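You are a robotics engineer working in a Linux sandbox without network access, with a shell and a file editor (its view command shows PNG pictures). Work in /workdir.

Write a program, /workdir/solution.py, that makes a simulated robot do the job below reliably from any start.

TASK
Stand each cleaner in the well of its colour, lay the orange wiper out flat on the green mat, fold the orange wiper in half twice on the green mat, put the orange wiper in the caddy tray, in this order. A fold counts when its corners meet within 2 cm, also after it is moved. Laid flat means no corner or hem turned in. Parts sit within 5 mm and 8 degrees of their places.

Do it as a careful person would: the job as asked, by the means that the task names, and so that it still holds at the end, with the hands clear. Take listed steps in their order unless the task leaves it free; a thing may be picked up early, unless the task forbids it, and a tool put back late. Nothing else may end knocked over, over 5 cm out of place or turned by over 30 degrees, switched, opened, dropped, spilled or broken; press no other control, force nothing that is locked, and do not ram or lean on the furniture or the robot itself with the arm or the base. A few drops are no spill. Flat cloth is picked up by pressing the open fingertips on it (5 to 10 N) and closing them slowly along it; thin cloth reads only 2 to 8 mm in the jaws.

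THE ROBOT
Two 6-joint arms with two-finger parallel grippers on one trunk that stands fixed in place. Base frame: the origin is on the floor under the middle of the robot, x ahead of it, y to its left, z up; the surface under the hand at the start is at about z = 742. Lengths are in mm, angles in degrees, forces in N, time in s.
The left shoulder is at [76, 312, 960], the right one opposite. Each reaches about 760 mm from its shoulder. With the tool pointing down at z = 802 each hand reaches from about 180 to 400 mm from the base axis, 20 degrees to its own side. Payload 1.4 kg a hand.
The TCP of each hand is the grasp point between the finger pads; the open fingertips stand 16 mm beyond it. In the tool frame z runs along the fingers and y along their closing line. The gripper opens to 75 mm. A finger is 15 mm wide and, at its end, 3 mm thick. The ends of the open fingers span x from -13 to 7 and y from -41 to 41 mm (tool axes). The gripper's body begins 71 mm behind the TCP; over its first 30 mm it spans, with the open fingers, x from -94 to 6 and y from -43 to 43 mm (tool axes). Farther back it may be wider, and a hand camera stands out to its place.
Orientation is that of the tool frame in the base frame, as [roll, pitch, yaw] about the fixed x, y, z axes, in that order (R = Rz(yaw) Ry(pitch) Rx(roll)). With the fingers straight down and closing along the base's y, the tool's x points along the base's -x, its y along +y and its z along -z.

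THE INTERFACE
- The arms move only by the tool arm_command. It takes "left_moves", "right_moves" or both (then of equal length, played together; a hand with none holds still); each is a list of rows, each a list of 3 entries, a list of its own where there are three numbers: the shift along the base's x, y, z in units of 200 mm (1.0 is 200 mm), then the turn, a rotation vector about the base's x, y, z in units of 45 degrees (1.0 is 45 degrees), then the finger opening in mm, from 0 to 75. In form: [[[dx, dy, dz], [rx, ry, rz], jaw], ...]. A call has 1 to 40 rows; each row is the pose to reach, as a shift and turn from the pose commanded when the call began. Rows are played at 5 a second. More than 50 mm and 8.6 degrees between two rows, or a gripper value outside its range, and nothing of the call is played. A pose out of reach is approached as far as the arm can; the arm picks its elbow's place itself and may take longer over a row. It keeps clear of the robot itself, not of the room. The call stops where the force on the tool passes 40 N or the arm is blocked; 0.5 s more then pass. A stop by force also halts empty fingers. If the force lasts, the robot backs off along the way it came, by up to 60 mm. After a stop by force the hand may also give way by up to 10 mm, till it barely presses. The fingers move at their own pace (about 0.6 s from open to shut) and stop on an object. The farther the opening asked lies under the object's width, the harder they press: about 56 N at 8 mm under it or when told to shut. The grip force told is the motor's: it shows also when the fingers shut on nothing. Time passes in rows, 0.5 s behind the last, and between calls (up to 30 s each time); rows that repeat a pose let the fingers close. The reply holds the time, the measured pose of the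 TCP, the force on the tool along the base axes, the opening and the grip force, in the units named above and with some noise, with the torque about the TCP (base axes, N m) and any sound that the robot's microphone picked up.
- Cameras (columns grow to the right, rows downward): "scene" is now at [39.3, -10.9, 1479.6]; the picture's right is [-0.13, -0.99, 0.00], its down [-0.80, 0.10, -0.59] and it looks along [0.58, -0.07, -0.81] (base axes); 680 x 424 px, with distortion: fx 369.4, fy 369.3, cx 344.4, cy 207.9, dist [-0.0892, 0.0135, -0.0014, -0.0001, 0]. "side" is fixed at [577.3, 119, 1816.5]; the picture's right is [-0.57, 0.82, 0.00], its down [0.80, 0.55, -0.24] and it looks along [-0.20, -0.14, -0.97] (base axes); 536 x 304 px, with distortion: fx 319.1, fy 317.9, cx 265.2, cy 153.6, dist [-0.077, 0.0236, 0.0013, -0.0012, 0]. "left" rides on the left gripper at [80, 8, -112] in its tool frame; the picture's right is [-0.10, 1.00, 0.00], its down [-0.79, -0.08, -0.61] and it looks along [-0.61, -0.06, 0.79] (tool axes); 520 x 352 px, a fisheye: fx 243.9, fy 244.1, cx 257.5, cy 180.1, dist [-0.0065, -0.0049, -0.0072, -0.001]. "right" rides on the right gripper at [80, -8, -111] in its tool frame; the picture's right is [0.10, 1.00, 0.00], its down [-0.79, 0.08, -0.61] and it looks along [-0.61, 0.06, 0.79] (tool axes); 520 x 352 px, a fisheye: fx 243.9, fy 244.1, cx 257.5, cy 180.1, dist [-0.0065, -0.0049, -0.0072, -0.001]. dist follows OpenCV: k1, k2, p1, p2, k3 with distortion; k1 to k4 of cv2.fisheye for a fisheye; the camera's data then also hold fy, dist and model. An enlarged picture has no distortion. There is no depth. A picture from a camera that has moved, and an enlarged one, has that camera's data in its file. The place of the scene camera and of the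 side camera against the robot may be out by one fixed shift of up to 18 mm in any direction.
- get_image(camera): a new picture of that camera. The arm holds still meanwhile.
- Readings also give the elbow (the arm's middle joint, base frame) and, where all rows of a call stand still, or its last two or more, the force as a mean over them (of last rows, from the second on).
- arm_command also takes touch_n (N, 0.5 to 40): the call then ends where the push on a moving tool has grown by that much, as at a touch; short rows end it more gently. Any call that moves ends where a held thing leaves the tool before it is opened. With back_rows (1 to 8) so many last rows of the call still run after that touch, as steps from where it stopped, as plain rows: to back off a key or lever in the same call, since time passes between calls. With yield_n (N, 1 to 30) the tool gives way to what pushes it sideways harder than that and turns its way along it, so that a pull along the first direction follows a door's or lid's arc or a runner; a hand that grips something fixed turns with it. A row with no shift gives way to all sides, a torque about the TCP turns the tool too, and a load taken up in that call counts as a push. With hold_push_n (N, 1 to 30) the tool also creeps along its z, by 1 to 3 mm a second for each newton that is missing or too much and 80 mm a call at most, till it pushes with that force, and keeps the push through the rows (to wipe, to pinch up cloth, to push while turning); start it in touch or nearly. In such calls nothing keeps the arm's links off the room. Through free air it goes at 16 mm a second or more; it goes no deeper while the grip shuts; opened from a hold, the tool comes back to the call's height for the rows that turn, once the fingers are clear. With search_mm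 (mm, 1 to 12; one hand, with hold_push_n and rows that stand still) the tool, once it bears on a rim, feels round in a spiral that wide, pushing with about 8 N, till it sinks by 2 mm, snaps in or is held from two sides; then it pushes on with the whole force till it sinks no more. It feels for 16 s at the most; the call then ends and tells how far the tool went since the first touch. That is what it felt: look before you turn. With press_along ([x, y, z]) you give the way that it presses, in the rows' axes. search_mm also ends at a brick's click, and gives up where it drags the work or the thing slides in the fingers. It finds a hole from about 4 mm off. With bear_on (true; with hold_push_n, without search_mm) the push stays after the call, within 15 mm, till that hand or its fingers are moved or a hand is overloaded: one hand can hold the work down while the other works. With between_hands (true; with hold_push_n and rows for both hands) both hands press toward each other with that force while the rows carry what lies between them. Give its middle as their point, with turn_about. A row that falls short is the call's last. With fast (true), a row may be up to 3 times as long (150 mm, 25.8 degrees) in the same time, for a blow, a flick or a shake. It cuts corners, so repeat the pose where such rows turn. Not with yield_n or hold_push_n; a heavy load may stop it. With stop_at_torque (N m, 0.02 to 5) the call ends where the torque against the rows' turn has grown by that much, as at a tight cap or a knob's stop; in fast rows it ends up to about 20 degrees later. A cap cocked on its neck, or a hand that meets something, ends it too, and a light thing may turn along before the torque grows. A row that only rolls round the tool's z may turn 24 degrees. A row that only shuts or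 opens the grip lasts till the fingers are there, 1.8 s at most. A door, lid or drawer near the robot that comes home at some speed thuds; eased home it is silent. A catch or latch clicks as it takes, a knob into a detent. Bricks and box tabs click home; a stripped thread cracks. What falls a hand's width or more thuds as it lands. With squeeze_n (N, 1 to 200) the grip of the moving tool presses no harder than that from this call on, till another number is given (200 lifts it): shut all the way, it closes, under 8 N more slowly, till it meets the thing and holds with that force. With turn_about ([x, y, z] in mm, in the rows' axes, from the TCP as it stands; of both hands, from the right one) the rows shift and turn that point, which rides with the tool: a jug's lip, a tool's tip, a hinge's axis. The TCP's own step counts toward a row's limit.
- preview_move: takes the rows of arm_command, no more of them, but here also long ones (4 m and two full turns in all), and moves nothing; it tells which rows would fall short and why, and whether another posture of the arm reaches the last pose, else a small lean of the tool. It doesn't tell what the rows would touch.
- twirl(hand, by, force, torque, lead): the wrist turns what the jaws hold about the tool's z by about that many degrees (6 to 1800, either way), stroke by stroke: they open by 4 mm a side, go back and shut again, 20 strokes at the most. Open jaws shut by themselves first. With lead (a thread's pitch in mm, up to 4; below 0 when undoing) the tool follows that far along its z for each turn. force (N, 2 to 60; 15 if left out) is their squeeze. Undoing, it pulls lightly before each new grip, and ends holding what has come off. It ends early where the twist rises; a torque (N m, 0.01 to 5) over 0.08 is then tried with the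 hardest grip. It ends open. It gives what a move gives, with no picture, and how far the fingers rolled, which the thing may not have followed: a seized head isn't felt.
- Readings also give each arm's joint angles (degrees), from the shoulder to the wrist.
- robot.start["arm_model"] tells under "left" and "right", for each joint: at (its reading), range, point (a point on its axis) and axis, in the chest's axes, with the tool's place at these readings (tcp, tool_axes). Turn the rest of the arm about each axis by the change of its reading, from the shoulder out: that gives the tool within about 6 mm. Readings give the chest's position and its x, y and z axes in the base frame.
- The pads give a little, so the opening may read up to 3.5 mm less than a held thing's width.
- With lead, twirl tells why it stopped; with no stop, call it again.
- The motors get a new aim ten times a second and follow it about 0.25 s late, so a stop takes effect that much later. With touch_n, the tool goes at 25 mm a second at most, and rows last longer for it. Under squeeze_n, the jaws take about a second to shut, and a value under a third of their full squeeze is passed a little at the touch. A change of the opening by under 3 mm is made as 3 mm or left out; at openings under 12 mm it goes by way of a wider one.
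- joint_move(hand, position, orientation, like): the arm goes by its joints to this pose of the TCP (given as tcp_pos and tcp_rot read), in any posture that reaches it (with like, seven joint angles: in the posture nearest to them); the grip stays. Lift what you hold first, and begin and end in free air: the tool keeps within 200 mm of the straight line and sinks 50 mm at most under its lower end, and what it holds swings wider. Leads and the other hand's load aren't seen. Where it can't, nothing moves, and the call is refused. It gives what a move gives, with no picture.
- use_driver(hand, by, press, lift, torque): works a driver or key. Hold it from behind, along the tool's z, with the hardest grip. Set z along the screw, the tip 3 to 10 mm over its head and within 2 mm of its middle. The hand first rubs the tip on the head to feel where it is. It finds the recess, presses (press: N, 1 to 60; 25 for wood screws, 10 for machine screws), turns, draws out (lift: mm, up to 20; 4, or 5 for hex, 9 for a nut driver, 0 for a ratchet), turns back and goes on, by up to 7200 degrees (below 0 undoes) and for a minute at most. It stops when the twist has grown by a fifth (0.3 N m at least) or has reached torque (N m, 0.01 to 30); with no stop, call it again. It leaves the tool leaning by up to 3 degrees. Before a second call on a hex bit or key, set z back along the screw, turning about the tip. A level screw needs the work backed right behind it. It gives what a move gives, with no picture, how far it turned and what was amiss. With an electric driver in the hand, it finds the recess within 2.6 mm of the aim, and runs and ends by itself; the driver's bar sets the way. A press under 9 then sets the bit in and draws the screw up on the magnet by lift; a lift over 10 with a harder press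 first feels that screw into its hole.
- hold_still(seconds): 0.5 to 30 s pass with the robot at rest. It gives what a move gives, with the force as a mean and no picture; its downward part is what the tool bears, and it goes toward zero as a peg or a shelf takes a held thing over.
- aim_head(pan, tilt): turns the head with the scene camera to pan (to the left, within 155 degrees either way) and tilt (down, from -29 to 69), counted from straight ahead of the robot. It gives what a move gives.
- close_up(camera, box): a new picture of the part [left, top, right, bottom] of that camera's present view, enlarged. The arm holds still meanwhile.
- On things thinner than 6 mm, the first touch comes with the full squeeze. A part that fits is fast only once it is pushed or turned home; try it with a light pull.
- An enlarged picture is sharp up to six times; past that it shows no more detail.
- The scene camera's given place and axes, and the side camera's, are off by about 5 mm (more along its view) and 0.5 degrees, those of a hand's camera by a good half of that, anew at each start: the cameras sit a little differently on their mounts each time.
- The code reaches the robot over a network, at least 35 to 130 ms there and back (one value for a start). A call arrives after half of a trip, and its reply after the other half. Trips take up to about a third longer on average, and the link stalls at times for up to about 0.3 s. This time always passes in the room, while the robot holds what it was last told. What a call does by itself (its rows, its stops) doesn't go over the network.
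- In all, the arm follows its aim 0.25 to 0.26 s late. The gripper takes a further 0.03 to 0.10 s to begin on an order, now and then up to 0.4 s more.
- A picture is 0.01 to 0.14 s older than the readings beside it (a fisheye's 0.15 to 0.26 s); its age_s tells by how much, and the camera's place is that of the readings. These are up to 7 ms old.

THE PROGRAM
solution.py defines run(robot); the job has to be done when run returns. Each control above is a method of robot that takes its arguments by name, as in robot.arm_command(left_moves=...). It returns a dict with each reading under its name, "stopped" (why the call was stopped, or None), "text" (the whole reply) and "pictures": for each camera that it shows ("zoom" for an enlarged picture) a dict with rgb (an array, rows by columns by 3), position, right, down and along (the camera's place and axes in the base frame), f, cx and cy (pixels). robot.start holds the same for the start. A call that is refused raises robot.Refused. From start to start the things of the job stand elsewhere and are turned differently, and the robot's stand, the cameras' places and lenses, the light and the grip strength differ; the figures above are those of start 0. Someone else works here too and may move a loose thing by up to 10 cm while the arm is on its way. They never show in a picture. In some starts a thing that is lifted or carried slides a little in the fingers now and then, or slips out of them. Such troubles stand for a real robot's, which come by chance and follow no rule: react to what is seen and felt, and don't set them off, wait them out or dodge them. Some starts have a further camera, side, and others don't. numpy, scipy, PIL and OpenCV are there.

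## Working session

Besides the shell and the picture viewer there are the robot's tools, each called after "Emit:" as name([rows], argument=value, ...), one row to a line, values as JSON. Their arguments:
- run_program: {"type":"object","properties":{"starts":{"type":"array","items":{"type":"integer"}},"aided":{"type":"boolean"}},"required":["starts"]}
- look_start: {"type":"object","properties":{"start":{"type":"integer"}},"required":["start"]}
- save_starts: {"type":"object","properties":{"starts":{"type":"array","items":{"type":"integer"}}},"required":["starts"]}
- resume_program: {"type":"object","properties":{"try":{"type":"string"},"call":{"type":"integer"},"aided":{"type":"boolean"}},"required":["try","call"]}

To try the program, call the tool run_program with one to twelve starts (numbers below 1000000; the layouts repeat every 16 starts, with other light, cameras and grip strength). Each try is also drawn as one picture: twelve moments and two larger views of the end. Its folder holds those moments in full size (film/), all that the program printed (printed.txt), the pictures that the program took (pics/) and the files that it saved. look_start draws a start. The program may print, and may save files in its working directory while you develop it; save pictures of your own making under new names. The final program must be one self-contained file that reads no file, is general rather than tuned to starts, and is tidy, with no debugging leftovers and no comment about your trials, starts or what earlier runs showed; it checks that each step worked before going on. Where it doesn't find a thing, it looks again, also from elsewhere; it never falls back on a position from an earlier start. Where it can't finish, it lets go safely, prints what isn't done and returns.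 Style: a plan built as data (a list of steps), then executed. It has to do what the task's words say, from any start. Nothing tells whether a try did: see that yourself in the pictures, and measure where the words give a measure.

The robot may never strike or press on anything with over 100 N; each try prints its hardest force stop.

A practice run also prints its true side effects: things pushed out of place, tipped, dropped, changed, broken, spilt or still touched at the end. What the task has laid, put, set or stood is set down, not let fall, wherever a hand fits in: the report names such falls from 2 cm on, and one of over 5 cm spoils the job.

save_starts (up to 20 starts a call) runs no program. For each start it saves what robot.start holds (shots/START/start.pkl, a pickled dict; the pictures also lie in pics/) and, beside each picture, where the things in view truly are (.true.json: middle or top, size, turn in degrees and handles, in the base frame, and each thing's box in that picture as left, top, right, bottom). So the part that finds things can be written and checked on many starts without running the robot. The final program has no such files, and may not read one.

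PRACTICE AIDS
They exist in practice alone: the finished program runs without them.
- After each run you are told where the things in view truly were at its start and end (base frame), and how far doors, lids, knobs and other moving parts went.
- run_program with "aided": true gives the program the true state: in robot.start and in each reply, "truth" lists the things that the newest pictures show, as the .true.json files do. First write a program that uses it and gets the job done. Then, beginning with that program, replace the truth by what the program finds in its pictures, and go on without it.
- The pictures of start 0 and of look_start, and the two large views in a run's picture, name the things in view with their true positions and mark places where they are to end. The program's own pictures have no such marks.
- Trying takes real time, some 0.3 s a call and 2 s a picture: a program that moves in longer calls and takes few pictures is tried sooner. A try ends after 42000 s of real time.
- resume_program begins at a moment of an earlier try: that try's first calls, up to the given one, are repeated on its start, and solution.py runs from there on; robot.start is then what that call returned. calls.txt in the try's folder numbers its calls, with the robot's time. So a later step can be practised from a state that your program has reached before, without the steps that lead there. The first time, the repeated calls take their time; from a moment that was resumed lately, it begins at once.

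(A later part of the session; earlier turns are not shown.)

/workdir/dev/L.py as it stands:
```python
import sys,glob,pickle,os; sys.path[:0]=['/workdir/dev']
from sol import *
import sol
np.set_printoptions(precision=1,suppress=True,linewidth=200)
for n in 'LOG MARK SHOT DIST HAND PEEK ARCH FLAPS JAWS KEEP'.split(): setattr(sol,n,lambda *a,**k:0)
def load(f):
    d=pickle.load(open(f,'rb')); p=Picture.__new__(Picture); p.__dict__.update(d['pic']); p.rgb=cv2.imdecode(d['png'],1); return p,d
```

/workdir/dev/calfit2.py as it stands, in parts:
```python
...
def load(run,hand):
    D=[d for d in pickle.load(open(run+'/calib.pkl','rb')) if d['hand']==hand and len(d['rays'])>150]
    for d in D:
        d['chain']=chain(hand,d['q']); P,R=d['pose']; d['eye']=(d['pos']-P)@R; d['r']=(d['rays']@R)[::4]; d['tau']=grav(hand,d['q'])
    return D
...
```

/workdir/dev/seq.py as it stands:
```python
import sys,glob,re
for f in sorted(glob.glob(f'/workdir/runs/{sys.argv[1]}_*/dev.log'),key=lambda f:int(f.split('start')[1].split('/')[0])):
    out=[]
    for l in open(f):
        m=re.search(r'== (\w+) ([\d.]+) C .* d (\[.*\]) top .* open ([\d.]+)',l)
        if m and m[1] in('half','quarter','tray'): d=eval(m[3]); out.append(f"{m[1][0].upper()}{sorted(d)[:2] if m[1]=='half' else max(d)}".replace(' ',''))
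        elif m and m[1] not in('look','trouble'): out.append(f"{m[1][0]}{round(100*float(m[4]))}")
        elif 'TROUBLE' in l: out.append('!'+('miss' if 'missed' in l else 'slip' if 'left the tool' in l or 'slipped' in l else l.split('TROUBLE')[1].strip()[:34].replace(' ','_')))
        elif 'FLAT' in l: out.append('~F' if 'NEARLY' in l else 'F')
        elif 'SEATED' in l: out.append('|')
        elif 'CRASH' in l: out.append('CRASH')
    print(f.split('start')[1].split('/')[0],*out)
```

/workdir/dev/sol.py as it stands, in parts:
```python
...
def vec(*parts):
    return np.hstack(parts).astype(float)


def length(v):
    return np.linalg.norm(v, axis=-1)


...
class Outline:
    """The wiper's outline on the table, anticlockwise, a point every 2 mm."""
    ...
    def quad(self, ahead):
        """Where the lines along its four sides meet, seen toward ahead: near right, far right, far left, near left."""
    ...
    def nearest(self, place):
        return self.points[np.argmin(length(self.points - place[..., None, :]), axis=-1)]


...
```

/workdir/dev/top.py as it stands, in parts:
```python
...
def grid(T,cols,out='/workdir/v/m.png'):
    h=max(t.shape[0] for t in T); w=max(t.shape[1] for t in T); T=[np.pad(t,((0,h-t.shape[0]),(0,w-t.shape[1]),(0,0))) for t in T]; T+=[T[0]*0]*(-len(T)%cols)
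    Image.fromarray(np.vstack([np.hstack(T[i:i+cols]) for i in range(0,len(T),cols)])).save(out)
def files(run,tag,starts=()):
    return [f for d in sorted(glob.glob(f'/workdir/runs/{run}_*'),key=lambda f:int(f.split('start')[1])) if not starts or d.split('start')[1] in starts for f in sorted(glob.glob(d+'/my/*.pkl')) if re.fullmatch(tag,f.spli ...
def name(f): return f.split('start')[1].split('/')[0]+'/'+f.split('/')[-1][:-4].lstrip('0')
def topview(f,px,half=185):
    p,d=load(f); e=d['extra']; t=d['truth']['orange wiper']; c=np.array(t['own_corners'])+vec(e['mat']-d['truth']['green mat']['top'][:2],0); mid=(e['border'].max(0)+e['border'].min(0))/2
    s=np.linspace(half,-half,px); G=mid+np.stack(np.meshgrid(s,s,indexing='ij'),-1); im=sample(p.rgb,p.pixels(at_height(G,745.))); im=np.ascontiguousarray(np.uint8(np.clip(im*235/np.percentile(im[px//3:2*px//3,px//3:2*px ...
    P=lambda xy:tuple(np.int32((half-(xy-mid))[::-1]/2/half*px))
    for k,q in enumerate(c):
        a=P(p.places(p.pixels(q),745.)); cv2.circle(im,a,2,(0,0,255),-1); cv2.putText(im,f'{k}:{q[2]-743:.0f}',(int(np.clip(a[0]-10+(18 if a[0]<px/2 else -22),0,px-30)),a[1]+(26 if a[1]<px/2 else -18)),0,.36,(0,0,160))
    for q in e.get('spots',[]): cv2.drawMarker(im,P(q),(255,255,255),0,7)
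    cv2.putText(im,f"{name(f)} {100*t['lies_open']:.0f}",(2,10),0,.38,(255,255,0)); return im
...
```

```bash
cd /workdir; cp /tmp/dry/k.py dev/dry/
```

```text
(no output)
```

Emit:
run_program(starts=[76,77,78,79,80,81,82,83,84,85,86,87], aided=true)

```text
start 76: the program ran to its end; ended at 701 s after 338 calls; force stops 0; side effects: none; picture: runs/059_start76/film.png
truly, at the start (base frame, mm): contact cleaner can middle [498.0, 245.0, 802.0], turned 94.0 degrees; alcohol bottle middle [670.0, 160.0, 790.0], turned -174.0 degrees; swab tube middle [612.0, 35.0, 785.0], turned -156.0 degrees; grease pen middle [599.0, 335.0, 795.0], turned -63.0 degrees; orange wiper middle [363.0, -74.0, 764.0], its own corners [[449.0, -59.0, 753.0], [394.0, -117.0, 743.0], [321.0, -111.0, 773.0], [349.0, 18.0, 743.0]], 22% lying open; green mat top [360.0, -45.0, 742.0], turned 90.0 degrees; caddy tray top [294.0, 280.0, 744.0], turned 90.0 degrees; black lead middle [294.0, 481.0, 743.0]; blue lead middle [294.0, 583.0, 743.0]; black plug middle [422.0, 505.0, 746.0], turned -90.0 degrees; brown lead middle [294.0, 685.0, 743.0]; black plug middle [422.0, 457.0, 746.0], turned -90.0 degrees; blue plug middle [422.0, 559.0, 746.0], turned -90.0 degrees; blue plug middle [422.0, 607.0, 746.0], turned -90.0 degrees; brown plug middle [422.0, 661.0, 746.0], turned -90.0 degrees; cleaning caddy middle [325.0, 280.0, 759.0], turned -90.0 degrees
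truly, at the end (base frame, mm): contact cleaner can middle [498.0, 245.0, 802.0], turned 94.0 degrees; alcohol bottle middle [670.0, 160.0, 790.0], turned -174.0 degrees; swab tube middle [612.0, 35.0, 785.0], turned -156.0 degrees; grease pen middle [599.0, 335.0, 795.0], turned -63.0 degrees; orange wiper middle [356.0, -118.0, 749.0], its own corners [[278.0, -180.0, 743.0], [347.0, -223.0, 746.0], [348.0, -216.0, 755.0], [307.0, -188.0, 747.0]], 28% lying open; green mat top [360.0, -45.0, 742.0], turned 90.0 degrees; caddy tray top [294.0, 280.0, 744.0], turned 90.0 degrees; blue work t-shirt middle [374.0, -566.0, 786.0], its own corners (two of the hem, then the upper outer ends) [[472.0, -609.0, 742.0], [440.0, -590.0, 741.0], [471.0, -526.0, 770.0], [470.0, -541.0, 744.0]], the middle of its top edge [315.0, -545.0, 819.0], 12% lying open; black lead middle [294.0, 481.0, 743.0]; blue lead middle [294.0, 583.0, 743.0]; black plug middle [422.0, 505.0, 746.0], turned -90.0 degrees; black plug middle [422.0, 457.0, 746.0], turned -90.0 degrees; blue plug middle [422.0, 559.0, 746.0], turned -90.0 degrees; blue plug middle [422.0, 607.0, 746.0], turned -90.0 degrees; brown lead middle [294.0, 685.0, 743.0]; brown plug middle [422.0, 661.0, 746.0], turned -90.0 degrees

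start 77: the program ran to its end; ended at 641 s after 289 calls; force stops 0; side effects: none; picture: runs/059_start77/film.png
truly, at the start (base frame, mm): contact cleaner can middle [674.0, 68.0, 802.0], turned -38.0 degrees; alcohol bottle middle [613.0, 153.0, 790.0], turned 20.0 degrees; swab tube middle [512.0, 53.0, 785.0], turned 20.0 degrees; grease pen middle [504.0, 214.0, 795.0], turned -81.0 degrees; orange wiper middle [313.0, -187.0, 757.0], its own corners [[402.0, -110.0, 745.0], [382.0, -196.0, 743.0], [289.0, -248.0, 743.0], [199.0, -129.0, 743.0]], 36% lying open; green mat top [360.0, -195.0, 742.0], turned 90.0 degrees; caddy tray top [294.0, 130.0, 744.0], turned 90.0 degrees; blue lead middle [294.0, 433.0, 743.0]; brown lead middle [294.0, 535.0, 743.0]; black lead middle [294.0, 331.0, 743.0]; blue plug middle [422.0, 457.0, 746.0], turned -90.0 degrees; blue plug middle [422.0, 409.0, 746.0], turned -90.0 degrees; brown plug middle [422.0, 511.0, 746.0], turned -90.0 degrees; black plug middle [422.0, 355.0, 746.0], turned -90.0 degrees; brown plug middle [422.0, 559.0, 746.0], turned -90.0 degrees; black plug middle [422.0, 307.0, 746.0], turned -90.0 degrees
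truly, at the end (base frame, mm): contact cleaner can middle [674.0, 68.0, 802.0], turned -38.0 degrees; alcohol bottle middle [613.0, 153.0, 790.0], turned 20.0 degrees; swab tube middle [512.0, 53.0, 785.0], turned 20.0 degrees; grease pen middle [504.0, 214.0, 795.0], turned -81.0 degrees; orange wiper middle [395.0, -150.0, 758.0], its own corners [[340.0, -117.0, 743.0], [469.0, -305.0, 763.0], [302.0, -121.0, 744.0], [471.0, -3.0, 741.0]], 34% lying open; green mat top [360.0, -195.0, 742.0], turned 90.0 degrees; caddy tray top [294.0, 130.0, 744.0], turned 90.0 degrees; blue lead middle [294.0, 433.0, 743.0]; brown lead middle [294.0, 535.0, 743.0]; blue plug middle [422.0, 457.0, 746.0], turned -90.0 degrees; brown plug middle [422.0, 511.0, 746.0], turned -90.0 degrees; blue plug middle [422.0, 409.0, 746.0], turned -90.0 degrees; brown plug middle [422.0, 559.0, 746.0], turned -90.0 degrees; black lead middle [294.0, 331.0, 743.0]; black plug middle [422.0, 355.0, 746.0], turned -90.0 degrees; blue work t-shirt middle [374.0, -716.0, 786.0], its own corners (two of the hem, then the upper outer ends) [[473.0, -759.0, 742.0], [440.0, -740.0, 741.0], [471.0, -676.0, 770.0], [470.0, -691.0, 744.0]], the middle of its top edge [315.0, -695.0, 819.0], 12% lying open

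start 78: the program ran to its end; ended at 685 s after 344 calls; force stops 0; side effects: none; picture: runs/059_start78/film.png
truly, at the start (base frame, mm): contact cleaner can middle [682.0, 131.0, 802.0], turned 47.0 degrees; alcohol bottle middle [740.0, 215.0, 790.0], turned 22.0 degrees; swab tube middle [551.0, 196.0, 785.0], turned 41.0 degrees; grease pen middle [540.0, 322.0, 795.0], turned -89.0 degrees; orange wiper middle [376.0, -100.0, 767.0], its own corners [[460.0, -80.0, 743.0], [405.0, -141.0, 743.0], [326.0, -117.0, 778.0], [401.0, -23.0, 752.0]], 18% lying open; green mat top [410.0, -95.0, 742.0], turned 90.0 degrees; caddy tray top [344.0, 230.0, 744.0], turned 90.0 degrees; blue lead middle [344.0, 533.0, 743.0]; black lead middle [344.0, 431.0, 743.0]; brown lead middle [344.0, 635.0, 743.0]; blue plug middle [472.0, 509.0, 746.0], turned -90.0 degrees; black plug middle [472.0, 455.0, 746.0], turned -90.0 degrees; blue plug middle [472.0, 557.0, 746.0], turned -90.0 degrees; black plug middle [472.0, 407.0, 746.0], turned -90.0 degrees; brown plug middle [472.0, 611.0, 746.0], turned -90.0 degrees; brown plug middle [472.0, 659.0, 746.0], turned -90.0 degrees
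truly, at the end (base frame, mm): contact cleaner can middle [682.0, 131.0, 802.0], turned 47.0 degrees; alcohol bottle middle [740.0, 215.0, 790.0], turned 22.0 degrees; swab tube middle [551.0, 196.0, 785.0], turned 41.0 degrees; grease pen middle [540.0, 322.0, 795.0], turned -89.0 degrees; orange wiper middle [343.0, -106.0, 752.0], its own corners [[371.0, -222.0, 754.0], [292.0, -125.0, 747.0], [240.0, -113.0, 743.0], [291.0, -202.0, 743.0]], 33% lying open; green mat top [410.0, -95.0, 742.0], turned 90.0 degrees; caddy tray top [344.0, 230.0, 744.0], turned 90.0 degrees; blue lead middle [344.0, 533.0, 743.0]; black lead middle [344.0, 431.0, 743.0]; blue work t-shirt middle [424.0, -616.0, 786.0], its own corners (two of the hem, then the upper outer ends) [[522.0, -659.0, 742.0], [490.0, -640.0, 741.0], [520.0, -576.0, 770.0], [520.0, -591.0, 744.0]], the middle of its top edge [365.0, -595.0, 819.0], 12% lying open; brown lead middle [344.0, 635.0, 743.0]; blue plug middle [472.0, 509.0, 746.0], turned -90.0 degrees; black plug middle [472.0, 455.0, 746.0], turned -90.0 degrees; blue plug middle [472.0, 557.0, 746.0], turned -90.0 degrees; black plug middle [472.0, 407.0, 746.0], turned -90.0 degrees; brown plug middle [472.0, 611.0, 746.0], turned -90.0 degrees

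start 79: the program ran to its end; ended at 352 s after 188 calls; force stops 0; side effects: none; picture: runs/059_start79/film.png
truly, at the start (base frame, mm): contact cleaner can middle [671.0, -37.0, 802.0], turned -24.0 degrees; alcohol bottle middle [626.0, 198.0, 790.0], turned -37.0 degrees; swab tube middle [544.0, 137.0, 785.0], turned -111.0 degrees; grease pen middle [565.0, 224.0, 795.0], turned -104.0 degrees; orange wiper middle [406.0, -109.0, 761.0], its own corners [[489.0, -46.0, 745.0], [456.0, -137.0, 743.0], [335.0, -127.0, 743.0], [428.0, -26.0, 774.0]], 23% lying open; green mat top [410.0, -145.0, 742.0], turned 90.0 degrees; caddy tray top [344.0, 180.0, 744.0], turned 90.0 degrees; blue lead middle [344.0, 483.0, 743.0]; black lead middle [344.0, 381.0, 743.0]; brown lead middle [344.0, 585.0, 743.0]; blue plug middle [472.0, 459.0, 746.0], turned -90.0 degrees; blue plug middle [472.0, 507.0, 746.0], turned -90.0 degrees; black plug middle [472.0, 405.0, 746.0], turned -90.0 degrees; brown plug middle [472.0, 561.0, 746.0], turned -90.0 degrees; black plug middle [472.0, 357.0, 746.0], turned -90.0 degrees; brown plug middle [472.0, 609.0, 746.0], turned -90.0 degrees
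truly, at the end (base frame, mm): contact cleaner can middle [671.0, -37.0, 802.0], turned -24.0 degrees; alcohol bottle middle [626.0, 198.0, 790.0], turned -37.0 degrees; swab tube middle [544.0, 137.0, 785.0], turned -111.0 degrees; grease pen middle [565.0, 224.0, 795.0], turned -104.0 degrees; orange wiper middle [333.0, 181.0, 748.0], its own corners [[393.0, 110.0, 749.0], [385.0, 95.0, 747.0], [392.0, 100.0, 746.0], [395.0, 108.0, 747.0]], 26% lying open; green mat top [410.0, -145.0, 742.0], turned 90.0 degrees; caddy tray top [344.0, 180.0, 744.0], turned 90.0 degrees; blue lead middle [344.0, 483.0, 743.0]; brown lead middle [344.0, 585.0, 743.0]; black lead middle [344.0, 381.0, 743.0]; blue plug middle [472.0, 507.0, 746.0], turned -90.0 degrees; blue plug middle [472.0, 459.0, 746.0], turned -90.0 degrees; blue work t-shirt middle [424.0, -666.0, 786.0], its own corners (two of the hem, then the upper outer ends) [[523.0, -709.0, 742.0], [490.0, -690.0, 741.0], [521.0, -626.0, 770.0], [520.0, -640.0, 744.0]], the middle of its top edge [365.0, -645.0, 819.0], 12% lying open; brown plug middle [472.0, 561.0, 746.0], turned -90.0 degrees; black plug middle [472.0, 405.0, 746.0], turned -90.0 degrees; brown plug middle [472.0, 609.0, 746.0], turned -90.0 degrees

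start 80: the program ran to its end; ended at 626 s after 337 calls; force stops 0; side effects: none; picture: runs/059_start80/film.png
truly, at the start (base frame, mm): contact cleaner can middle [615.0, 213.0, 802.0], turned 18.0 degrees; alcohol bottle middle [652.0, 84.0, 790.0], turned 108.0 degrees; swab tube middle [548.0, 140.0, 785.0], turned -62.0 degrees; grease pen middle [538.0, 192.0, 795.0], turned -80.0 degrees; orange wiper middle [439.0, -210.0, 762.0], its own corners [[526.0, -153.0, 743.0], [497.0, -240.0, 743.0], [386.0, -220.0, 743.0], [422.0, -129.0, 752.0]], 26% lying open; green mat top [410.0, -145.0, 742.0], turned 90.0 degrees; caddy tray top [344.0, 180.0, 744.0], turned 90.0 degrees; cleaning caddy middle [375.0, 180.0, 759.0], turned -90.0 degrees; black lead middle [344.0, 381.0, 743.0]; black plug middle [472.0, 357.0, 746.0], turned -90.0 degrees; black plug middle [472.0, 405.0, 746.0], turned -90.0 degrees; blue plug middle [472.0, 459.0, 746.0], turned -90.0 degrees; blue lead middle [344.0, 483.0, 743.0]; blue plug middle [472.0, 507.0, 746.0], turned -90.0 degrees
truly, at the end (base frame, mm): contact cleaner can middle [615.0, 213.0, 802.0], turned 18.0 degrees; alcohol bottle middle [652.0, 84.0, 790.0], turned 108.0 degrees; swab tube middle [548.0, 140.0, 785.0], turned -62.0 degrees; grease pen middle [538.0, 192.0, 795.0], turned -80.0 degrees; orange wiper middle [440.0, -83.0, 746.0], its own corners [[336.0, 79.0, 758.0], [298.0, -199.0, 743.0], [520.0, -254.0, 750.0], [442.0, -1.0, 744.0]], 72% lying open; green mat top [410.0, -145.0, 742.0], turned 90.0 degrees; caddy tray top [344.0, 180.0, 744.0], turned 90.0 degrees; blue lead middle [344.0, 483.0, 743.0]; black lead middle [344.0, 381.0, 743.0]; brown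 lead middle [344.0, 585.0, 743.0]; blue plug middle [472.0, 459.0, 746.0], turned -90.0 degrees; blue plug middle [472.0, 507.0, 746.0], turned -90.0 degrees; blue work t-shirt middle [424.0, -666.0, 786.0], its own corners (two of the hem, then the upper outer ends) [[522.0, -709.0, 742.0], [490.0, -690.0, 741.0], [520.0, -626.0, 770.0], [520.0, -641.0, 744.0]], the middle of its top edge [365.0, -645.0, 819.0], 12% lying open; black plug middle [472.0, 405.0, 746.0], turned -90.0 degrees; brown plug middle [472.0, 561.0, 746.0], turned -90.0 degrees; black plug middle [472.0, 357.0, 746.0], turned -90.0 degrees
Trouble: the fingers have missed the wiper.
Trouble: the fingers have missed the wiper.

start 81: the program ran to its end; ended at 649 s after 320 calls; force stops 0; side effects: none; picture: runs/059_start81/film.png
truly, at the start (base frame, mm): contact cleaner can middle [619.0, -45.0, 802.0], turned 47.0 degrees; alcohol bottle middle [634.0, 82.0, 790.0], turned 151.0 degrees; swab tube middle [627.0, -135.0, 785.0], turned 178.0 degrees; grease pen middle [486.0, 128.0, 795.0], turned -60.0 degrees; orange wiper middle [339.0, -208.0, 759.0], its own corners [[448.0, -200.0, 746.0], [380.0, -253.0, 743.0], [254.0, -195.0, 745.0], [343.0, -118.0, 757.0]], 27% lying open; green mat top [360.0, -245.0, 742.0], turned 90.0 degrees; caddy tray top [294.0, 80.0, 744.0], turned 90.0 degrees; blue lead middle [294.0, 383.0, 743.0]; brown lead middle [294.0, 485.0, 743.0]; blue plug middle [422.0, 407.0, 746.0], turned -90.0 degrees; brown plug middle [422.0, 461.0, 746.0], turned -90.0 degrees; blue plug middle [422.0, 359.0, 746.0], turned -90.0 degrees; black lead middle [294.0, 281.0, 743.0]; brown plug middle [422.0, 509.0, 746.0], turned -90.0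 degrees; black plug middle [422.0, 305.0, 746.0], turned -90.0 degrees; black plug middle [422.0, 257.0, 746.0], turned -90.0 degrees
truly, at the end (base frame, mm): contact cleaner can middle [619.0, -45.0, 802.0], turned 47.0 degrees; alcohol bottle middle [634.0, 82.0, 790.0], turned 151.0 degrees; swab tube middle [627.0, -135.0, 785.0], turned 178.0 degrees; grease pen middle [486.0, 128.0, 795.0], turned -60.0 degrees; orange wiper middle [455.0, -212.0, 749.0], its own corners [[369.0, -370.0, 760.0], [317.0, -104.0, 743.0], [549.0, -56.0, 747.0], [459.0, -289.0, 744.0]], 66% lying open; green mat top [360.0, -245.0, 742.0], turned 90.0 degrees; caddy tray top [294.0, 80.0, 744.0], turned 90.0 degrees; brown lead middle [294.0, 485.0, 743.0]; blue lead middle [294.0, 383.0, 743.0]; brown plug middle [422.0, 509.0, 746.0], turned -90.0 degrees; brown plug middle [422.0, 461.0, 746.0], turned -90.0 degrees; blue plug middle [422.0, 407.0, 746.0], turned -90.0 degrees; blue plug middle [422.0, 359.0, 746.0], turned -90.0 degrees; black lead middle [294.0, 281.0, 743.0]; black plug middle [422.0, 305.0, 746.0], turned -90.0 degrees; black plug middle [422.0, 257.0, 746.0], turned -90.0 degrees

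start 82: the program ran to its end; ended at 606 s after 302 calls; force stops 0; side effects: none; picture: runs/059_start82/film.png
truly, at the start (base frame, mm): contact cleaner can middle [621.0, 71.0, 802.0], turned 49.0 degrees; alcohol bottle middle [662.0, -186.0, 790.0], turned -121.0 degrees; swab tube middle [610.0, -21.0, 785.0], turned -82.0 degrees; grease pen middle [540.0, 108.0, 795.0], turned -113.0 degrees; orange wiper middle [430.0, -224.0, 759.0], its own corners [[546.0, -219.0, 745.0], [480.0, -278.0, 743.0], [341.0, -205.0, 744.0], [394.0, -110.0, 752.0]], 30% lying open; green mat top [410.0, -245.0, 742.0], turned 90.0 degrees; caddy tray top [344.0, 80.0, 744.0], turned 90.0 degrees; blue lead middle [344.0, 383.0, 743.0]; brown lead middle [344.0, 485.0, 743.0]; black lead middle [344.0, 281.0, 743.0]; blue plug middle [472.0, 407.0, 746.0], turned -90.0 degrees; brown plug middle [472.0, 461.0, 746.0], turned -90.0 degrees; blue plug middle [472.0, 359.0, 746.0], turned -90.0 degrees; brown plug middle [472.0, 509.0, 746.0], turned -90.0 degrees; black plug middle [472.0, 305.0, 746.0], turned -90.0 degrees; black plug middle [472.0, 257.0, 746.0], turned -90.0 degrees
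truly, at the end (base frame, mm): contact cleaner can middle [621.0, 71.0, 802.0], turned 49.0 degrees; alcohol bottle middle [662.0, -186.0, 790.0], turned -121.0 degrees; swab tube middle [610.0, -21.0, 785.0], turned -82.0 degrees; grease pen middle [540.0, 108.0, 795.0], turned -113.0 degrees; orange wiper middle [402.0, -200.0, 745.0], its own corners [[276.0, -37.0, 741.0], [544.0, -79.0, 758.0], [526.0, -359.0, 749.0], [258.0, -324.0, 758.0]], 91% lying open; green mat top [410.0, -245.0, 742.0], turned 90.0 degrees; caddy tray top [344.0, 80.0, 744.0], turned 90.0 degrees; brown lead middle [344.0, 485.0, 743.0]; blue lead middle [344.0, 383.0, 743.0]; brown plug middle [472.0, 509.0, 746.0], turned -90.0 degrees; brown plug middle [472.0, 461.0, 746.0], turned -90.0 degrees; blue plug middle [472.0, 407.0, 746.0], turned -90.0 degrees; black lead middle [344.0, 281.0, 743.0]; blue plug middle [472.0, 359.0, 746.0], turned -90.0 degrees; black plug middle [472.0, 305.0, 746.0], turned -90.0 degrees; blue work t-shirt middle [424.0, -766.0, 786.0], its own corners (two of the hem, then the upper outer ends) [[522.0, -809.0, 742.0], [490.0, -790.0, 741.0], [520.0, -726.0, 770.0], [520.0, -741.0, 744.0]], the middle of its top edge [365.0, -745.0, 819.0], 12% lying open

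start 83: the program ran to its end; ended at 625 s after 280 calls; force stops 0; side effects: none; picture: runs/059_start83/film.png
truly, at the start (base frame, mm): contact cleaner can middle [503.0, 42.0, 802.0], turned 78.0 degrees; alcohol bottle middle [603.0, 73.0, 790.0], turned 135.0 degrees; swab tube middle [517.0, 159.0, 785.0], turned -176.0 degrees; grease pen middle [502.0, 112.0, 795.0], turned -76.0 degrees; orange wiper middle [415.0, -214.0, 759.0], its own corners [[509.0, -150.0, 743.0], [477.0, -241.0, 743.0], [357.0, -245.0, 743.0], [383.0, -133.0, 766.0]], 29% lying open; green mat top [360.0, -195.0, 742.0], turned 90.0 degrees; caddy tray top [294.0, 130.0, 744.0], turned 90.0 degrees; blue lead middle [294.0, 433.0, 743.0]; brown lead middle [294.0, 535.0, 743.0]; black lead middle [294.0, 331.0, 743.0]; blue plug middle [422.0, 457.0, 746.0], turned -90.0 degrees; blue plug middle [422.0, 409.0, 746.0], turned -90.0 degrees; brown plug middle [422.0, 511.0, 746.0], turned -90.0 degrees; black plug middle [422.0, 355.0, 746.0], turned -90.0 degrees; brown plug middle [422.0, 559.0, 746.0], turned -90.0 degrees; black plug middle [422.0, 307.0, 746.0], turned -90.0 degrees
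truly, at the end (base frame, mm): contact cleaner can middle [581.0, 30.0, 762.0], turned 81.0 degrees; alcohol bottle middle [603.0, 73.0, 790.0], turned 135.0 degrees; swab tube middle [517.0, 159.0, 785.0], turned -176.0 degrees; grease pen middle [502.0, 112.0, 795.0], turned -76.0 degrees; orange wiper middle [390.0, -162.0, 745.0], its own corners [[250.0, -310.0, 748.0], [272.0, -37.0, 755.0], [539.0, -22.0, 753.0], [534.0, -295.0, 755.0]], 93% lying open; green mat top [360.0, -195.0, 742.0], turned 90.0 degrees; caddy tray top [294.0, 130.0, 744.0], turned 90.0 degrees; brown lead middle [294.0, 535.0, 743.0]; blue lead middle [294.0, 433.0, 743.0]; brown plug middle [422.0, 511.0, 746.0], turned -90.0 degrees; blue plug middle [422.0, 457.0, 746.0], turned -90.0 degrees; brown plug middle [422.0, 559.0, 746.0], turned -90.0 degrees; blue plug middle [422.0, 409.0, 746.0], turned -90.0 degrees; black lead middle [294.0, 331.0, 743.0]; black plug middle [422.0, 355.0, 746.0], turned -90.0 degrees; blue work t-shirt middle [374.0, -716.0, 786.0], its own corners (two of the hem, then the upper outer ends) [[472.0, -759.0, 742.0], [440.0, -740.0, 741.0], [470.0, -676.0, 770.0], [470.0, -691.0, 744.0]], the middle of its top edge [315.0, -695.0, 819.0], 12% lying open
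Trouble: the left hand has no room at [495. -71. 756.].
Trouble: the fingers have missed the wiper.

start 84: the program ran to its end; ended at 632 s after 293 calls; force stops 0; side effects: none; picture: runs/059_start84/film.png
truly, at the start (base frame, mm): contact cleaner can middle [597.0, 49.0, 802.0], turned 171.0 degrees; alcohol bottle middle [563.0, 124.0, 790.0], turned -55.0 degrees; swab tube middle [652.0, 206.0, 785.0], turned 133.0 degrees; grease pen middle [546.0, 229.0, 795.0], turned -71.0 degrees; orange wiper middle [374.0, -259.0, 764.0], its own corners [[440.0, -171.0, 743.0], [433.0, -275.0, 743.0], [349.0, -303.0, 743.0], [384.0, -199.0, 774.0]], 25% lying open; green mat top [360.0, -195.0, 742.0], turned 90.0 degrees; caddy tray top [294.0, 130.0, 744.0], turned 90.0 degrees; cleaning caddy middle [325.0, 130.0, 759.0], turned -90.0 degrees; black plug middle [422.0, 307.0, 746.0], turned -90.0 degrees; black lead middle [294.0, 331.0, 743.0]; black plug middle [422.0, 355.0, 746.0], turned -90.0 degrees; blue plug middle [422.0, 409.0, 746.0], turned -90.0 degrees; blue lead middle [294.0, 433.0, 743.0]; blue plug middle [422.0, 457.0, 746.0], turned -90.0 degrees; brown plug middle [422.0, 511.0, 746.0], turned -90.0 degrees; brown lead middle [294.0, 535.0, 743.0]
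truly, at the end (base frame, mm): contact cleaner can middle [597.0, 49.0, 802.0], turned 171.0 degrees; alcohol bottle middle [563.0, 124.0, 790.0], turned -55.0 degrees; swab tube middle [652.0, 206.0, 785.0], turned 133.0 degrees; grease pen middle [546.0, 229.0, 795.0], turned -71.0 degrees; orange wiper middle [412.0, -135.0, 749.0], its own corners [[297.0, -52.0, 770.0], [526.0, -71.0, 775.0], [526.0, -250.0, 759.0], [282.0, -237.0, 774.0]], 73% lying open; green mat top [360.0, -195.0, 742.0], turned 90.0 degrees; caddy tray top [294.0, 130.0, 744.0], turned 90.0 degrees; blue lead middle [294.0, 433.0, 743.0]; brown lead middle [294.0, 535.0, 743.0]; blue plug middle [422.0, 457.0, 746.0], turned -90.0 degrees; brown plug middle [422.0, 511.0, 746.0], turned -90.0 degrees; blue plug middle [422.0, 409.0, 746.0], turned -90.0 degrees; brown plug middle [422.0, 559.0, 746.0], turned -90.0 degrees; black lead middle [294.0, 331.0, 743.0]; black plug middle [422.0, 355.0, 746.0], turned -90.0 degrees; black plug middle [422.0, 307.0, 746.0], turned -90.0 degrees
Trouble: the fingers have missed the wiper.
Trouble: the fingers have missed the wiper.

start 85: the program ran to its end; ended at 615 s after 292 calls; force stops 0; side effects: none; picture: runs/059_start85/film.png
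truly, at the start (base frame, mm): contact cleaner can middle [640.0, 17.0, 802.0], turned 154.0 degrees; alcohol bottle middle [683.0, 239.0, 790.0], turned -113.0 degrees; swab tube middle [545.0, 164.0, 785.0], turned 22.0 degrees; grease pen middle [657.0, 170.0, 795.0], turned -68.0 degrees; orange wiper middle [361.0, -152.0, 758.0], its own corners [[442.0, -71.0, 743.0], [426.0, -159.0, 743.0], [303.0, -197.0, 743.0], [318.0, -79.0, 757.0]], 27% lying open; green mat top [410.0, -145.0, 742.0], turned 90.0 degrees; caddy tray top [344.0, 180.0, 744.0], turned 90.0 degrees; cleaning caddy middle [375.0, 180.0, 759.0], turned -90.0 degrees; black lead middle [344.0, 381.0, 743.0]; black plug middle [472.0, 357.0, 746.0], turned -90.0 degrees; black plug middle [472.0, 405.0, 746.0], turned -90.0 degrees; blue plug middle [472.0, 459.0, 746.0], turned -90.0 degrees; blue lead middle [344.0, 483.0, 743.0]; blue plug middle [472.0, 507.0, 746.0], turned -90.0 degrees; brown plug middle [472.0, 561.0, 746.0], turned -90.0 degrees
truly, at the end (base frame, mm): contact cleaner can middle [640.0, 17.0, 802.0], turned 154.0 degrees; alcohol bottle middle [683.0, 239.0, 790.0], turned -113.0 degrees; swab tube middle [545.0, 164.0, 785.0], turned 22.0 degrees; grease pen middle [657.0, 170.0, 795.0], turned -68.0 degrees; orange wiper middle [371.0, -409.0, 759.0], its own corners [[376.0, -374.0, 741.0], [364.0, -456.0, 774.0], [396.0, -291.0, 762.0], [426.0, -318.0, 743.0]], 25% lying open; green mat top [410.0, -145.0, 742.0], turned 90.0 degrees; caddy tray top [344.0, 180.0, 744.0], turned 90.0 degrees; blue lead middle [344.0, 483.0, 743.0]; brown lead middle [344.0, 585.0, 743.0]; black lead middle [344.0, 381.0, 743.0]; blue plug middle [472.0, 507.0, 746.0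], turned -90.0 degrees; blue plug middle [472.0, 459.0, 746.0], turned -90.0 degrees; blue work t-shirt middle [424.0, -666.0, 786.0], its own corners (two of the hem, then the upper outer ends) [[522.0, -709.0, 742.0], [490.0, -690.0, 741.0], [520.0, -626.0, 770.0], [520.0, -641.0, 744.0]], the middle of its top edge [365.0, -645.0, 819.0], 12% lying open; brown plug middle [472.0, 561.0, 746.0], turned -90.0 degrees; black plug middle [472.0, 405.0, 746.0], turned -90.0 degrees; brown plug middle [472.0, 609.0, 746.0], turned -90.0 degrees

start 86: the program ran to its end; ended at 553 s after 281 calls; force stops 0; side effects: none; picture: runs/059_start86/film.png
truly, at the start (base frame, mm): contact cleaner can middle [587.0, 210.0, 802.0], turned 2.0 degrees; alcohol bottle middle [613.0, 109.0, 790.0], turned 24.0 degrees; swab tube middle [500.0, 162.0, 785.0], turned -124.0 degrees; grease pen middle [533.0, 257.0, 795.0], turned -83.0 degrees; orange wiper middle [363.0, -131.0, 758.0], its own corners [[467.0, -79.0, 747.0], [430.0, -154.0, 743.0], [305.0, -154.0, 743.0], [248.0, -85.0, 743.0]], 30% lying open; green mat top [360.0, -145.0, 742.0], turned 90.0 degrees; caddy tray top [294.0, 180.0, 744.0], turned 90.0 degrees; blue lead middle [294.0, 483.0, 743.0]; black lead middle [294.0, 381.0, 743.0]; brown lead middle [294.0, 585.0, 743.0]; blue plug middle [422.0, 459.0, 746.0], turned -90.0 degrees; blue plug middle [422.0, 507.0, 746.0], turned -90.0 degrees; black plug middle [422.0, 405.0, 746.0], turned -90.0 degrees; brown plug middle [422.0, 561.0, 746.0], turned -90.0 degrees; black plug middle [422.0, 357.0, 746.0], turned -90.0 degrees; brown plug middle [422.0, 609.0, 746.0], turned -90.0 degrees
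truly, at the end (base frame, mm): contact cleaner can middle [587.0, 210.0, 802.0], turned 2.0 degrees; alcohol bottle middle [613.0, 109.0, 790.0], turned 24.0 degrees; swab tube middle [500.0, 162.0, 785.0], turned -124.0 degrees; grease pen middle [533.0, 257.0, 795.0], turned -83.0 degrees; orange wiper middle [294.0, 164.0, 751.0], its own corners [[374.0, 114.0, 747.0], [370.0, 92.0, 747.0], [362.0, 89.0, 746.0], [362.0, 112.0, 747.0]], 27% lying open; green mat top [360.0, -145.0, 742.0], turned 90.0 degrees; caddy tray top [294.0, 180.0, 744.0], turned 90.0 degrees; blue lead middle [294.0, 483.0, 743.0]; brown lead middle [294.0, 585.0, 743.0]; black lead middle [294.0, 381.0, 743.0]; blue plug middle [422.0, 507.0, 746.0], turned -90.0 degrees; blue plug middle [422.0, 459.0, 746.0], turned -90.0 degrees; brown plug middle [422.0, 561.0, 746.0], turned -90.0 degrees; black plug middle [422.0, 405.0, 746.0], turned -90.0 degrees; blue work t-shirt middle [374.0, -666.0, 786.0], its own corners (two of the hem, then the upper outer ends) [[473.0, -709.0, 742.0], [440.0, -690.0, 741.0], [471.0, -626.0, 770.0], [470.0, -641.0, 744.0]], the middle of its top edge [315.0, -645.0, 819.0], 12% lying open; brown plug middle [422.0, 609.0, 746.0], turned -90.0 degrees
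Trouble: the wiper has slipped out of the fingers.

start 87: the program ran to its end; ended at 630 s after 309 calls; force stops 0; side effects: none; picture: runs/059_start87/film.png
truly, at the start (base frame, mm): contact cleaner can middle [645.0, 67.0, 802.0], turned -102.0 degrees; alcohol bottle middle [666.0, 193.0, 790.0], turned 33.0 degrees; swab tube middle [633.0, 260.0, 785.0], turned -95.0 degrees; grease pen middle [547.0, 226.0, 795.0], turned -104.0 degrees; orange wiper middle [417.0, -176.0, 760.0], its own corners [[520.0, -158.0, 743.0], [464.0, -223.0, 743.0], [378.0, -210.0, 743.0], [403.0, -65.0, 752.0]], 25% lying open; green mat top [410.0, -145.0, 742.0], turned 90.0 degrees; caddy tray top [344.0, 180.0, 744.0], turned 90.0 degrees; cleaning caddy middle [375.0, 180.0, 759.0], turned -90.0 degrees; black lead middle [344.0, 381.0, 743.0]; black plug middle [472.0, 357.0, 746.0], turned -90.0 degrees; black plug middle [472.0, 405.0, 746.0], turned -90.0 degrees; blue lead middle [344.0, 483.0, 743.0]; blue plug middle [472.0, 459.0, 746.0], turned -90.0 degrees; blue plug middle [472.0, 507.0, 746.0], turned -90.0 degrees; brown plug middle [472.0, 561.0, 746.0], turned -90.0 degrees; brown lead middle [344.0, 585.0, 743.0]
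truly, at the end (base frame, mm): contact cleaner can middle [645.0, 67.0, 802.0], turned -102.0 degrees; alcohol bottle middle [666.0, 193.0, 790.0], turned 33.0 degrees; swab tube middle [633.0, 260.0, 785.0], turned -95.0 degrees; grease pen middle [547.0, 226.0, 795.0], turned -104.0 degrees; orange wiper middle [374.0, -397.0, 752.0], its own corners [[332.0, -322.0, 743.0], [382.0, -400.0, 742.0], [291.0, -409.0, 755.0], [299.0, -455.0, 741.0]], 26% lying open; green mat top [410.0, -145.0, 742.0], turned 90.0 degrees; caddy tray top [344.0, 180.0, 744.0], turned 90.0 degrees; blue lead middle [344.0, 483.0, 743.0]; brown lead middle [344.0, 585.0, 743.0]; black lead middle [344.0, 381.0, 743.0]; blue plug middle [472.0, 507.0, 746.0], turned -90.0 degrees; blue plug middle [472.0, 459.0, 746.0], turned -90.0 degrees; blue work t-shirt middle [424.0, -666.0, 786.0], its own corners (two of the hem, then the upper outer ends) [[522.0, -709.0, 742.0], [490.0, -690.0, 741.0], [520.0, -626.0, 770.0], [520.0, -641.0, 744.0]], the middle of its top edge [365.0, -645.0, 819.0], 12% lying open; brown plug middle [472.0, 561.0, 746.0], turned -90.0 degrees; black plug middle [472.0, 405.0, 746.0], turned -90.0 degrees; brown plug middle [472.0, 609.0, 746.0], turned -90.0 degrees
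```

```bash
cd /workdir/dev; python seq.py 059; cat > st.py <<'EOF'
"""st.py RUN : before/after strokes"""
from top import *
F=files(sys.argv[1],'(look|stroke)'); T=[]; last=None
def row(f):
    p,d=load(f); t=d['truth']['orange wiper']; e=d['extra']; s=Outline(e['border']); q=s.quad(0); c=np.array(t['own_corners'])+vec(e['mat']-d['truth']['green mat']['top'][:2],0)
    k=np.argmin(length(q[:,None]-c[:,:2]),1)
    return f"{100*t['lies_open']:.0f} sh{100*s.share:.0f} cut{length(s.nearest(q)-q).round().astype(int)} in{length(q-c[k,:2]).round().astype(int)} z{(c[k,2]-743).round().astype(int)}"
for f in F:
    e=load(f)[1]['extra']
    if not e or 'border' not in e: continue
    if 'look' in f: last=f
    else: print(name(last)[:-5],row(last),'->',row(f)); T+=[topview(last,190),topview(f,190)]
grid(T[:48],8)
EOF
python st.py 059
```

```text
76 d31 l77 l86 s86 l92 s93 l97 s98 F H[11,16] Q39 d47 l51 l59 l98 s99 F H[9,12] Q81 !time_limit
77 d40 l63 l99 F H[12,33] Q32 d35 d30 l37 d35 l33 l24 l25 l34 l34 !time_limit
78 d29 d43 l77 l99 s99 F H[19,28] Q96 d50 l55 l98 s97 l98 s97 l96 s97 F H[13,53] Q170 !time_limit
79 d33 d41 l46 l59 l99 F H[6,14] Q23 T17
80 d35 l57 l93 s94 l97 s97 F H[5,15] Q65 d57 l68 l92 s92 !miss !miss d46 l72 !time_limit
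81 d39 d36 l56 l98 s98 l96 s96 F H[5,13] Q39 d24 d24 d39 l35 l24 d26 d31 l66 !time_limit
82 d43 d65 l71 l73 l70 l70 l62 l72 l77 l97 s97 l91 s91 !time_limit
83 d23 l49 d42 l57 l49 l60 !the_left_hand_has_no_room_at_[495. l26 d44 l54 !miss l84 s86 l93 !time_limit
84 d26 d32 l56 l89 s93 !miss !miss d50 l60 l84 s80 l58 l50 l62 l73 !time_limit
85 d32 l45 l90 s90 l96 s94 l97 s97 F H[7,15] Q146 l29 l28 l32 d25 !time_limit
86 d38 l40 !slip d34 d40 l40 l80 l96 s95 l97 F H[5,12] Q27 T27
87 d36 d41 l44 l83 s73 l96 s98 F H[17,51] l85 s92 l98 F H[13,45] Q174 d26 !time_limit
76/7 86 sh86 cut[14  2  1  5] in[45 30  2  3] z[ 0 16  5 10] -> 86 sh86 cut[8 1 2 6] in[40 33  2  3] z[ 0 15  5 10]
76/14 92 sh91 cut[12 34  2  3] in[11 69  8  1] z[13  9  0  1] -> 93 sh92 cut[11 25  2  4] in[10 60  8  2] z[13  2  0  1]
76/22 97 sh97 cut[22  3  3  4] in[9 5 6 5] z[ 8  6 10 11] -> 98 sh98 cut[2 4 2 3] in[1 6 6 7] z[ 5  6 10 11]
76/49 98 sh98 cut[14  3  7  8] in[13  6  4  7] z[ 0  9  3 12] -> 99 sh99 cut[ 5  6  6 10] in[3 8 2 8] z[ 0  8  0 12]
78/9 99 sh99 cut[4 4 4 7] in[ 3  7 11  4] z[ 0  7 16 11] -> 99 sh99 cut[4 4 2 7] in[3 7 6 5] z[ 0  7 13 11]
78/34 98 sh96 cut[ 8 24  1  7] in[ 6 33 16  6] z[0 0 1 7] -> 97 sh97 cut[ 7 18  1  8] in[ 6 31 15  7] z[0 0 2 7]
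78/41 98 sh98 cut[22  1  5  1] in[29  6  2  5] z[16 12  0  6] -> 97 sh97 cut[15  2  5  2] in[18  7  3  5] z[16 11  0  6]
78/49 96 sh96 cut[7 9 1 4] in[ 6  7 12  2] z[0 0 0 9] -> 97 sh95 cut[7 9 0 4] in[ 7  8 11  2] z[0 0 0 9]
80/7 93 sh92 cut[ 7  4 13 10] in[ 5  9 11 27] z[0 0 3 9] -> 94 sh92 cut[ 7  5  6 10] in[ 5 10  6 27] z[ 0  1  0 10]
80/15 97 sh97 cut[4 5 6 5] in[ 4 15  6  3] z[ 5 18  7  4] -> 97 sh96 cut[5 3 3 6] in[6 8 3 3] z[ 5 17  4  4]
80/46 92 sh91 cut[11 35  1  8] in[11 90  2  7] z[1 1 8 0] -> 92 sh91 cut[11 36  1  7] in[11 97  1  7] z[1 1 8 0]
81/9 98 sh98 cut[13 11  2  2] in[14 11  2  5] z[ 0 -2  7  0] -> 98 sh98 cut[5 9 2 3] in[ 4 12  2  5] z[ 0 -2  7  0]
81/17 96 sh96 cut[10  2  6  2] in[10 11  9  5] z[ 6  7 14  0] -> 96 sh96 cut[10  2  1  2] in[10 11  1  5] z[6 7 6 0]
82/35 97 sh98 cut[ 6 17  3 12] in[10 19  3 12] z[9 0 8 0] -> 97 sh98 cut[ 7 13  4  7] in[11  8  4  7] z[9 0 8 0]
82/43 91 sh92 cut[18  7  8  7] in[15  7 16  8] z[14 14 14 -2] -> 91 sh91 cut[14  5  6  8] in[11  7 15  9] z[15  6 15 -2]
83/29 84 sh84 cut[15  2 15  4] in[20  3 38  3] z[9 8 5 5] -> 86 sh86 cut[ 7  3 17  6] in[11  5 32  4] z[10  7  6  5]
84/9 89 sh91 cut[ 4  3  9 31] in[ 4  8 15 41] z[ 1 14  3  0] -> 93 sh94 cut[ 5  1  5 18] in[ 4  7 11 22] z[ 1 14  1  0]
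84/27 84 sh82 cut[23  5  7  3] in[58 23  7  1] z[7 0 8 0] -> 80 sh80 cut[18  3 11  1] in[53 32 10  9] z[5 0 9 0]
85/7 90 sh92 cut[ 5 11  2  7] in[ 4 31  3  6] z[0 2 8 0] -> 90 sh91 cut[ 4 14  1  7] in[ 3 42  2  5] z[0 0 8 0]
85/12 96 sh97 cut[14  2  1  4] in[14  8  3  3] z[ 3 11  2  1] -> 94 sh94 cut[13  1  2  3] in[18  7  2  6] z[ 0 11  5  2]
85/19 97 sh99 cut[4 5 1 4] in[ 2 17  3  3] z[ 0 18  9  0] -> 97 sh99 cut[4 0 1 4] in[3 6 3 3] z[ 0 12  9  0]
86/18 96 sh96 cut[6 8 1 4] in[10 19  4  1] z[ 0 17 10  0] -> 95 sh95 cut[6 2 2 4] in[10  8  6  1] z[ 0 14 10  0]
87/9 83 sh82 cut[ 8  6  4 12] in[ 6 33  5 11] z[ 7 14 10  3] -> 73 sh71 cut[ 5 13  2  8] in[ 3 25  6  5] z[ 5 12  4  4]
87/15 96 sh95 cut[8 5 1 2] in[9 7 1 3] z[14  0  5  0] -> 98 sh97 cut[5 7 3 4] in[7 4 5 1] z[15  0  3  0]
87/29 85 sh87 cut[12  3 28  7] in[31 14 44  5] z[ 0 18 44  2] -> 92 sh91 cut[9 7 3 7] in[30  4  7  5] z[ 0 12  7  5]
```

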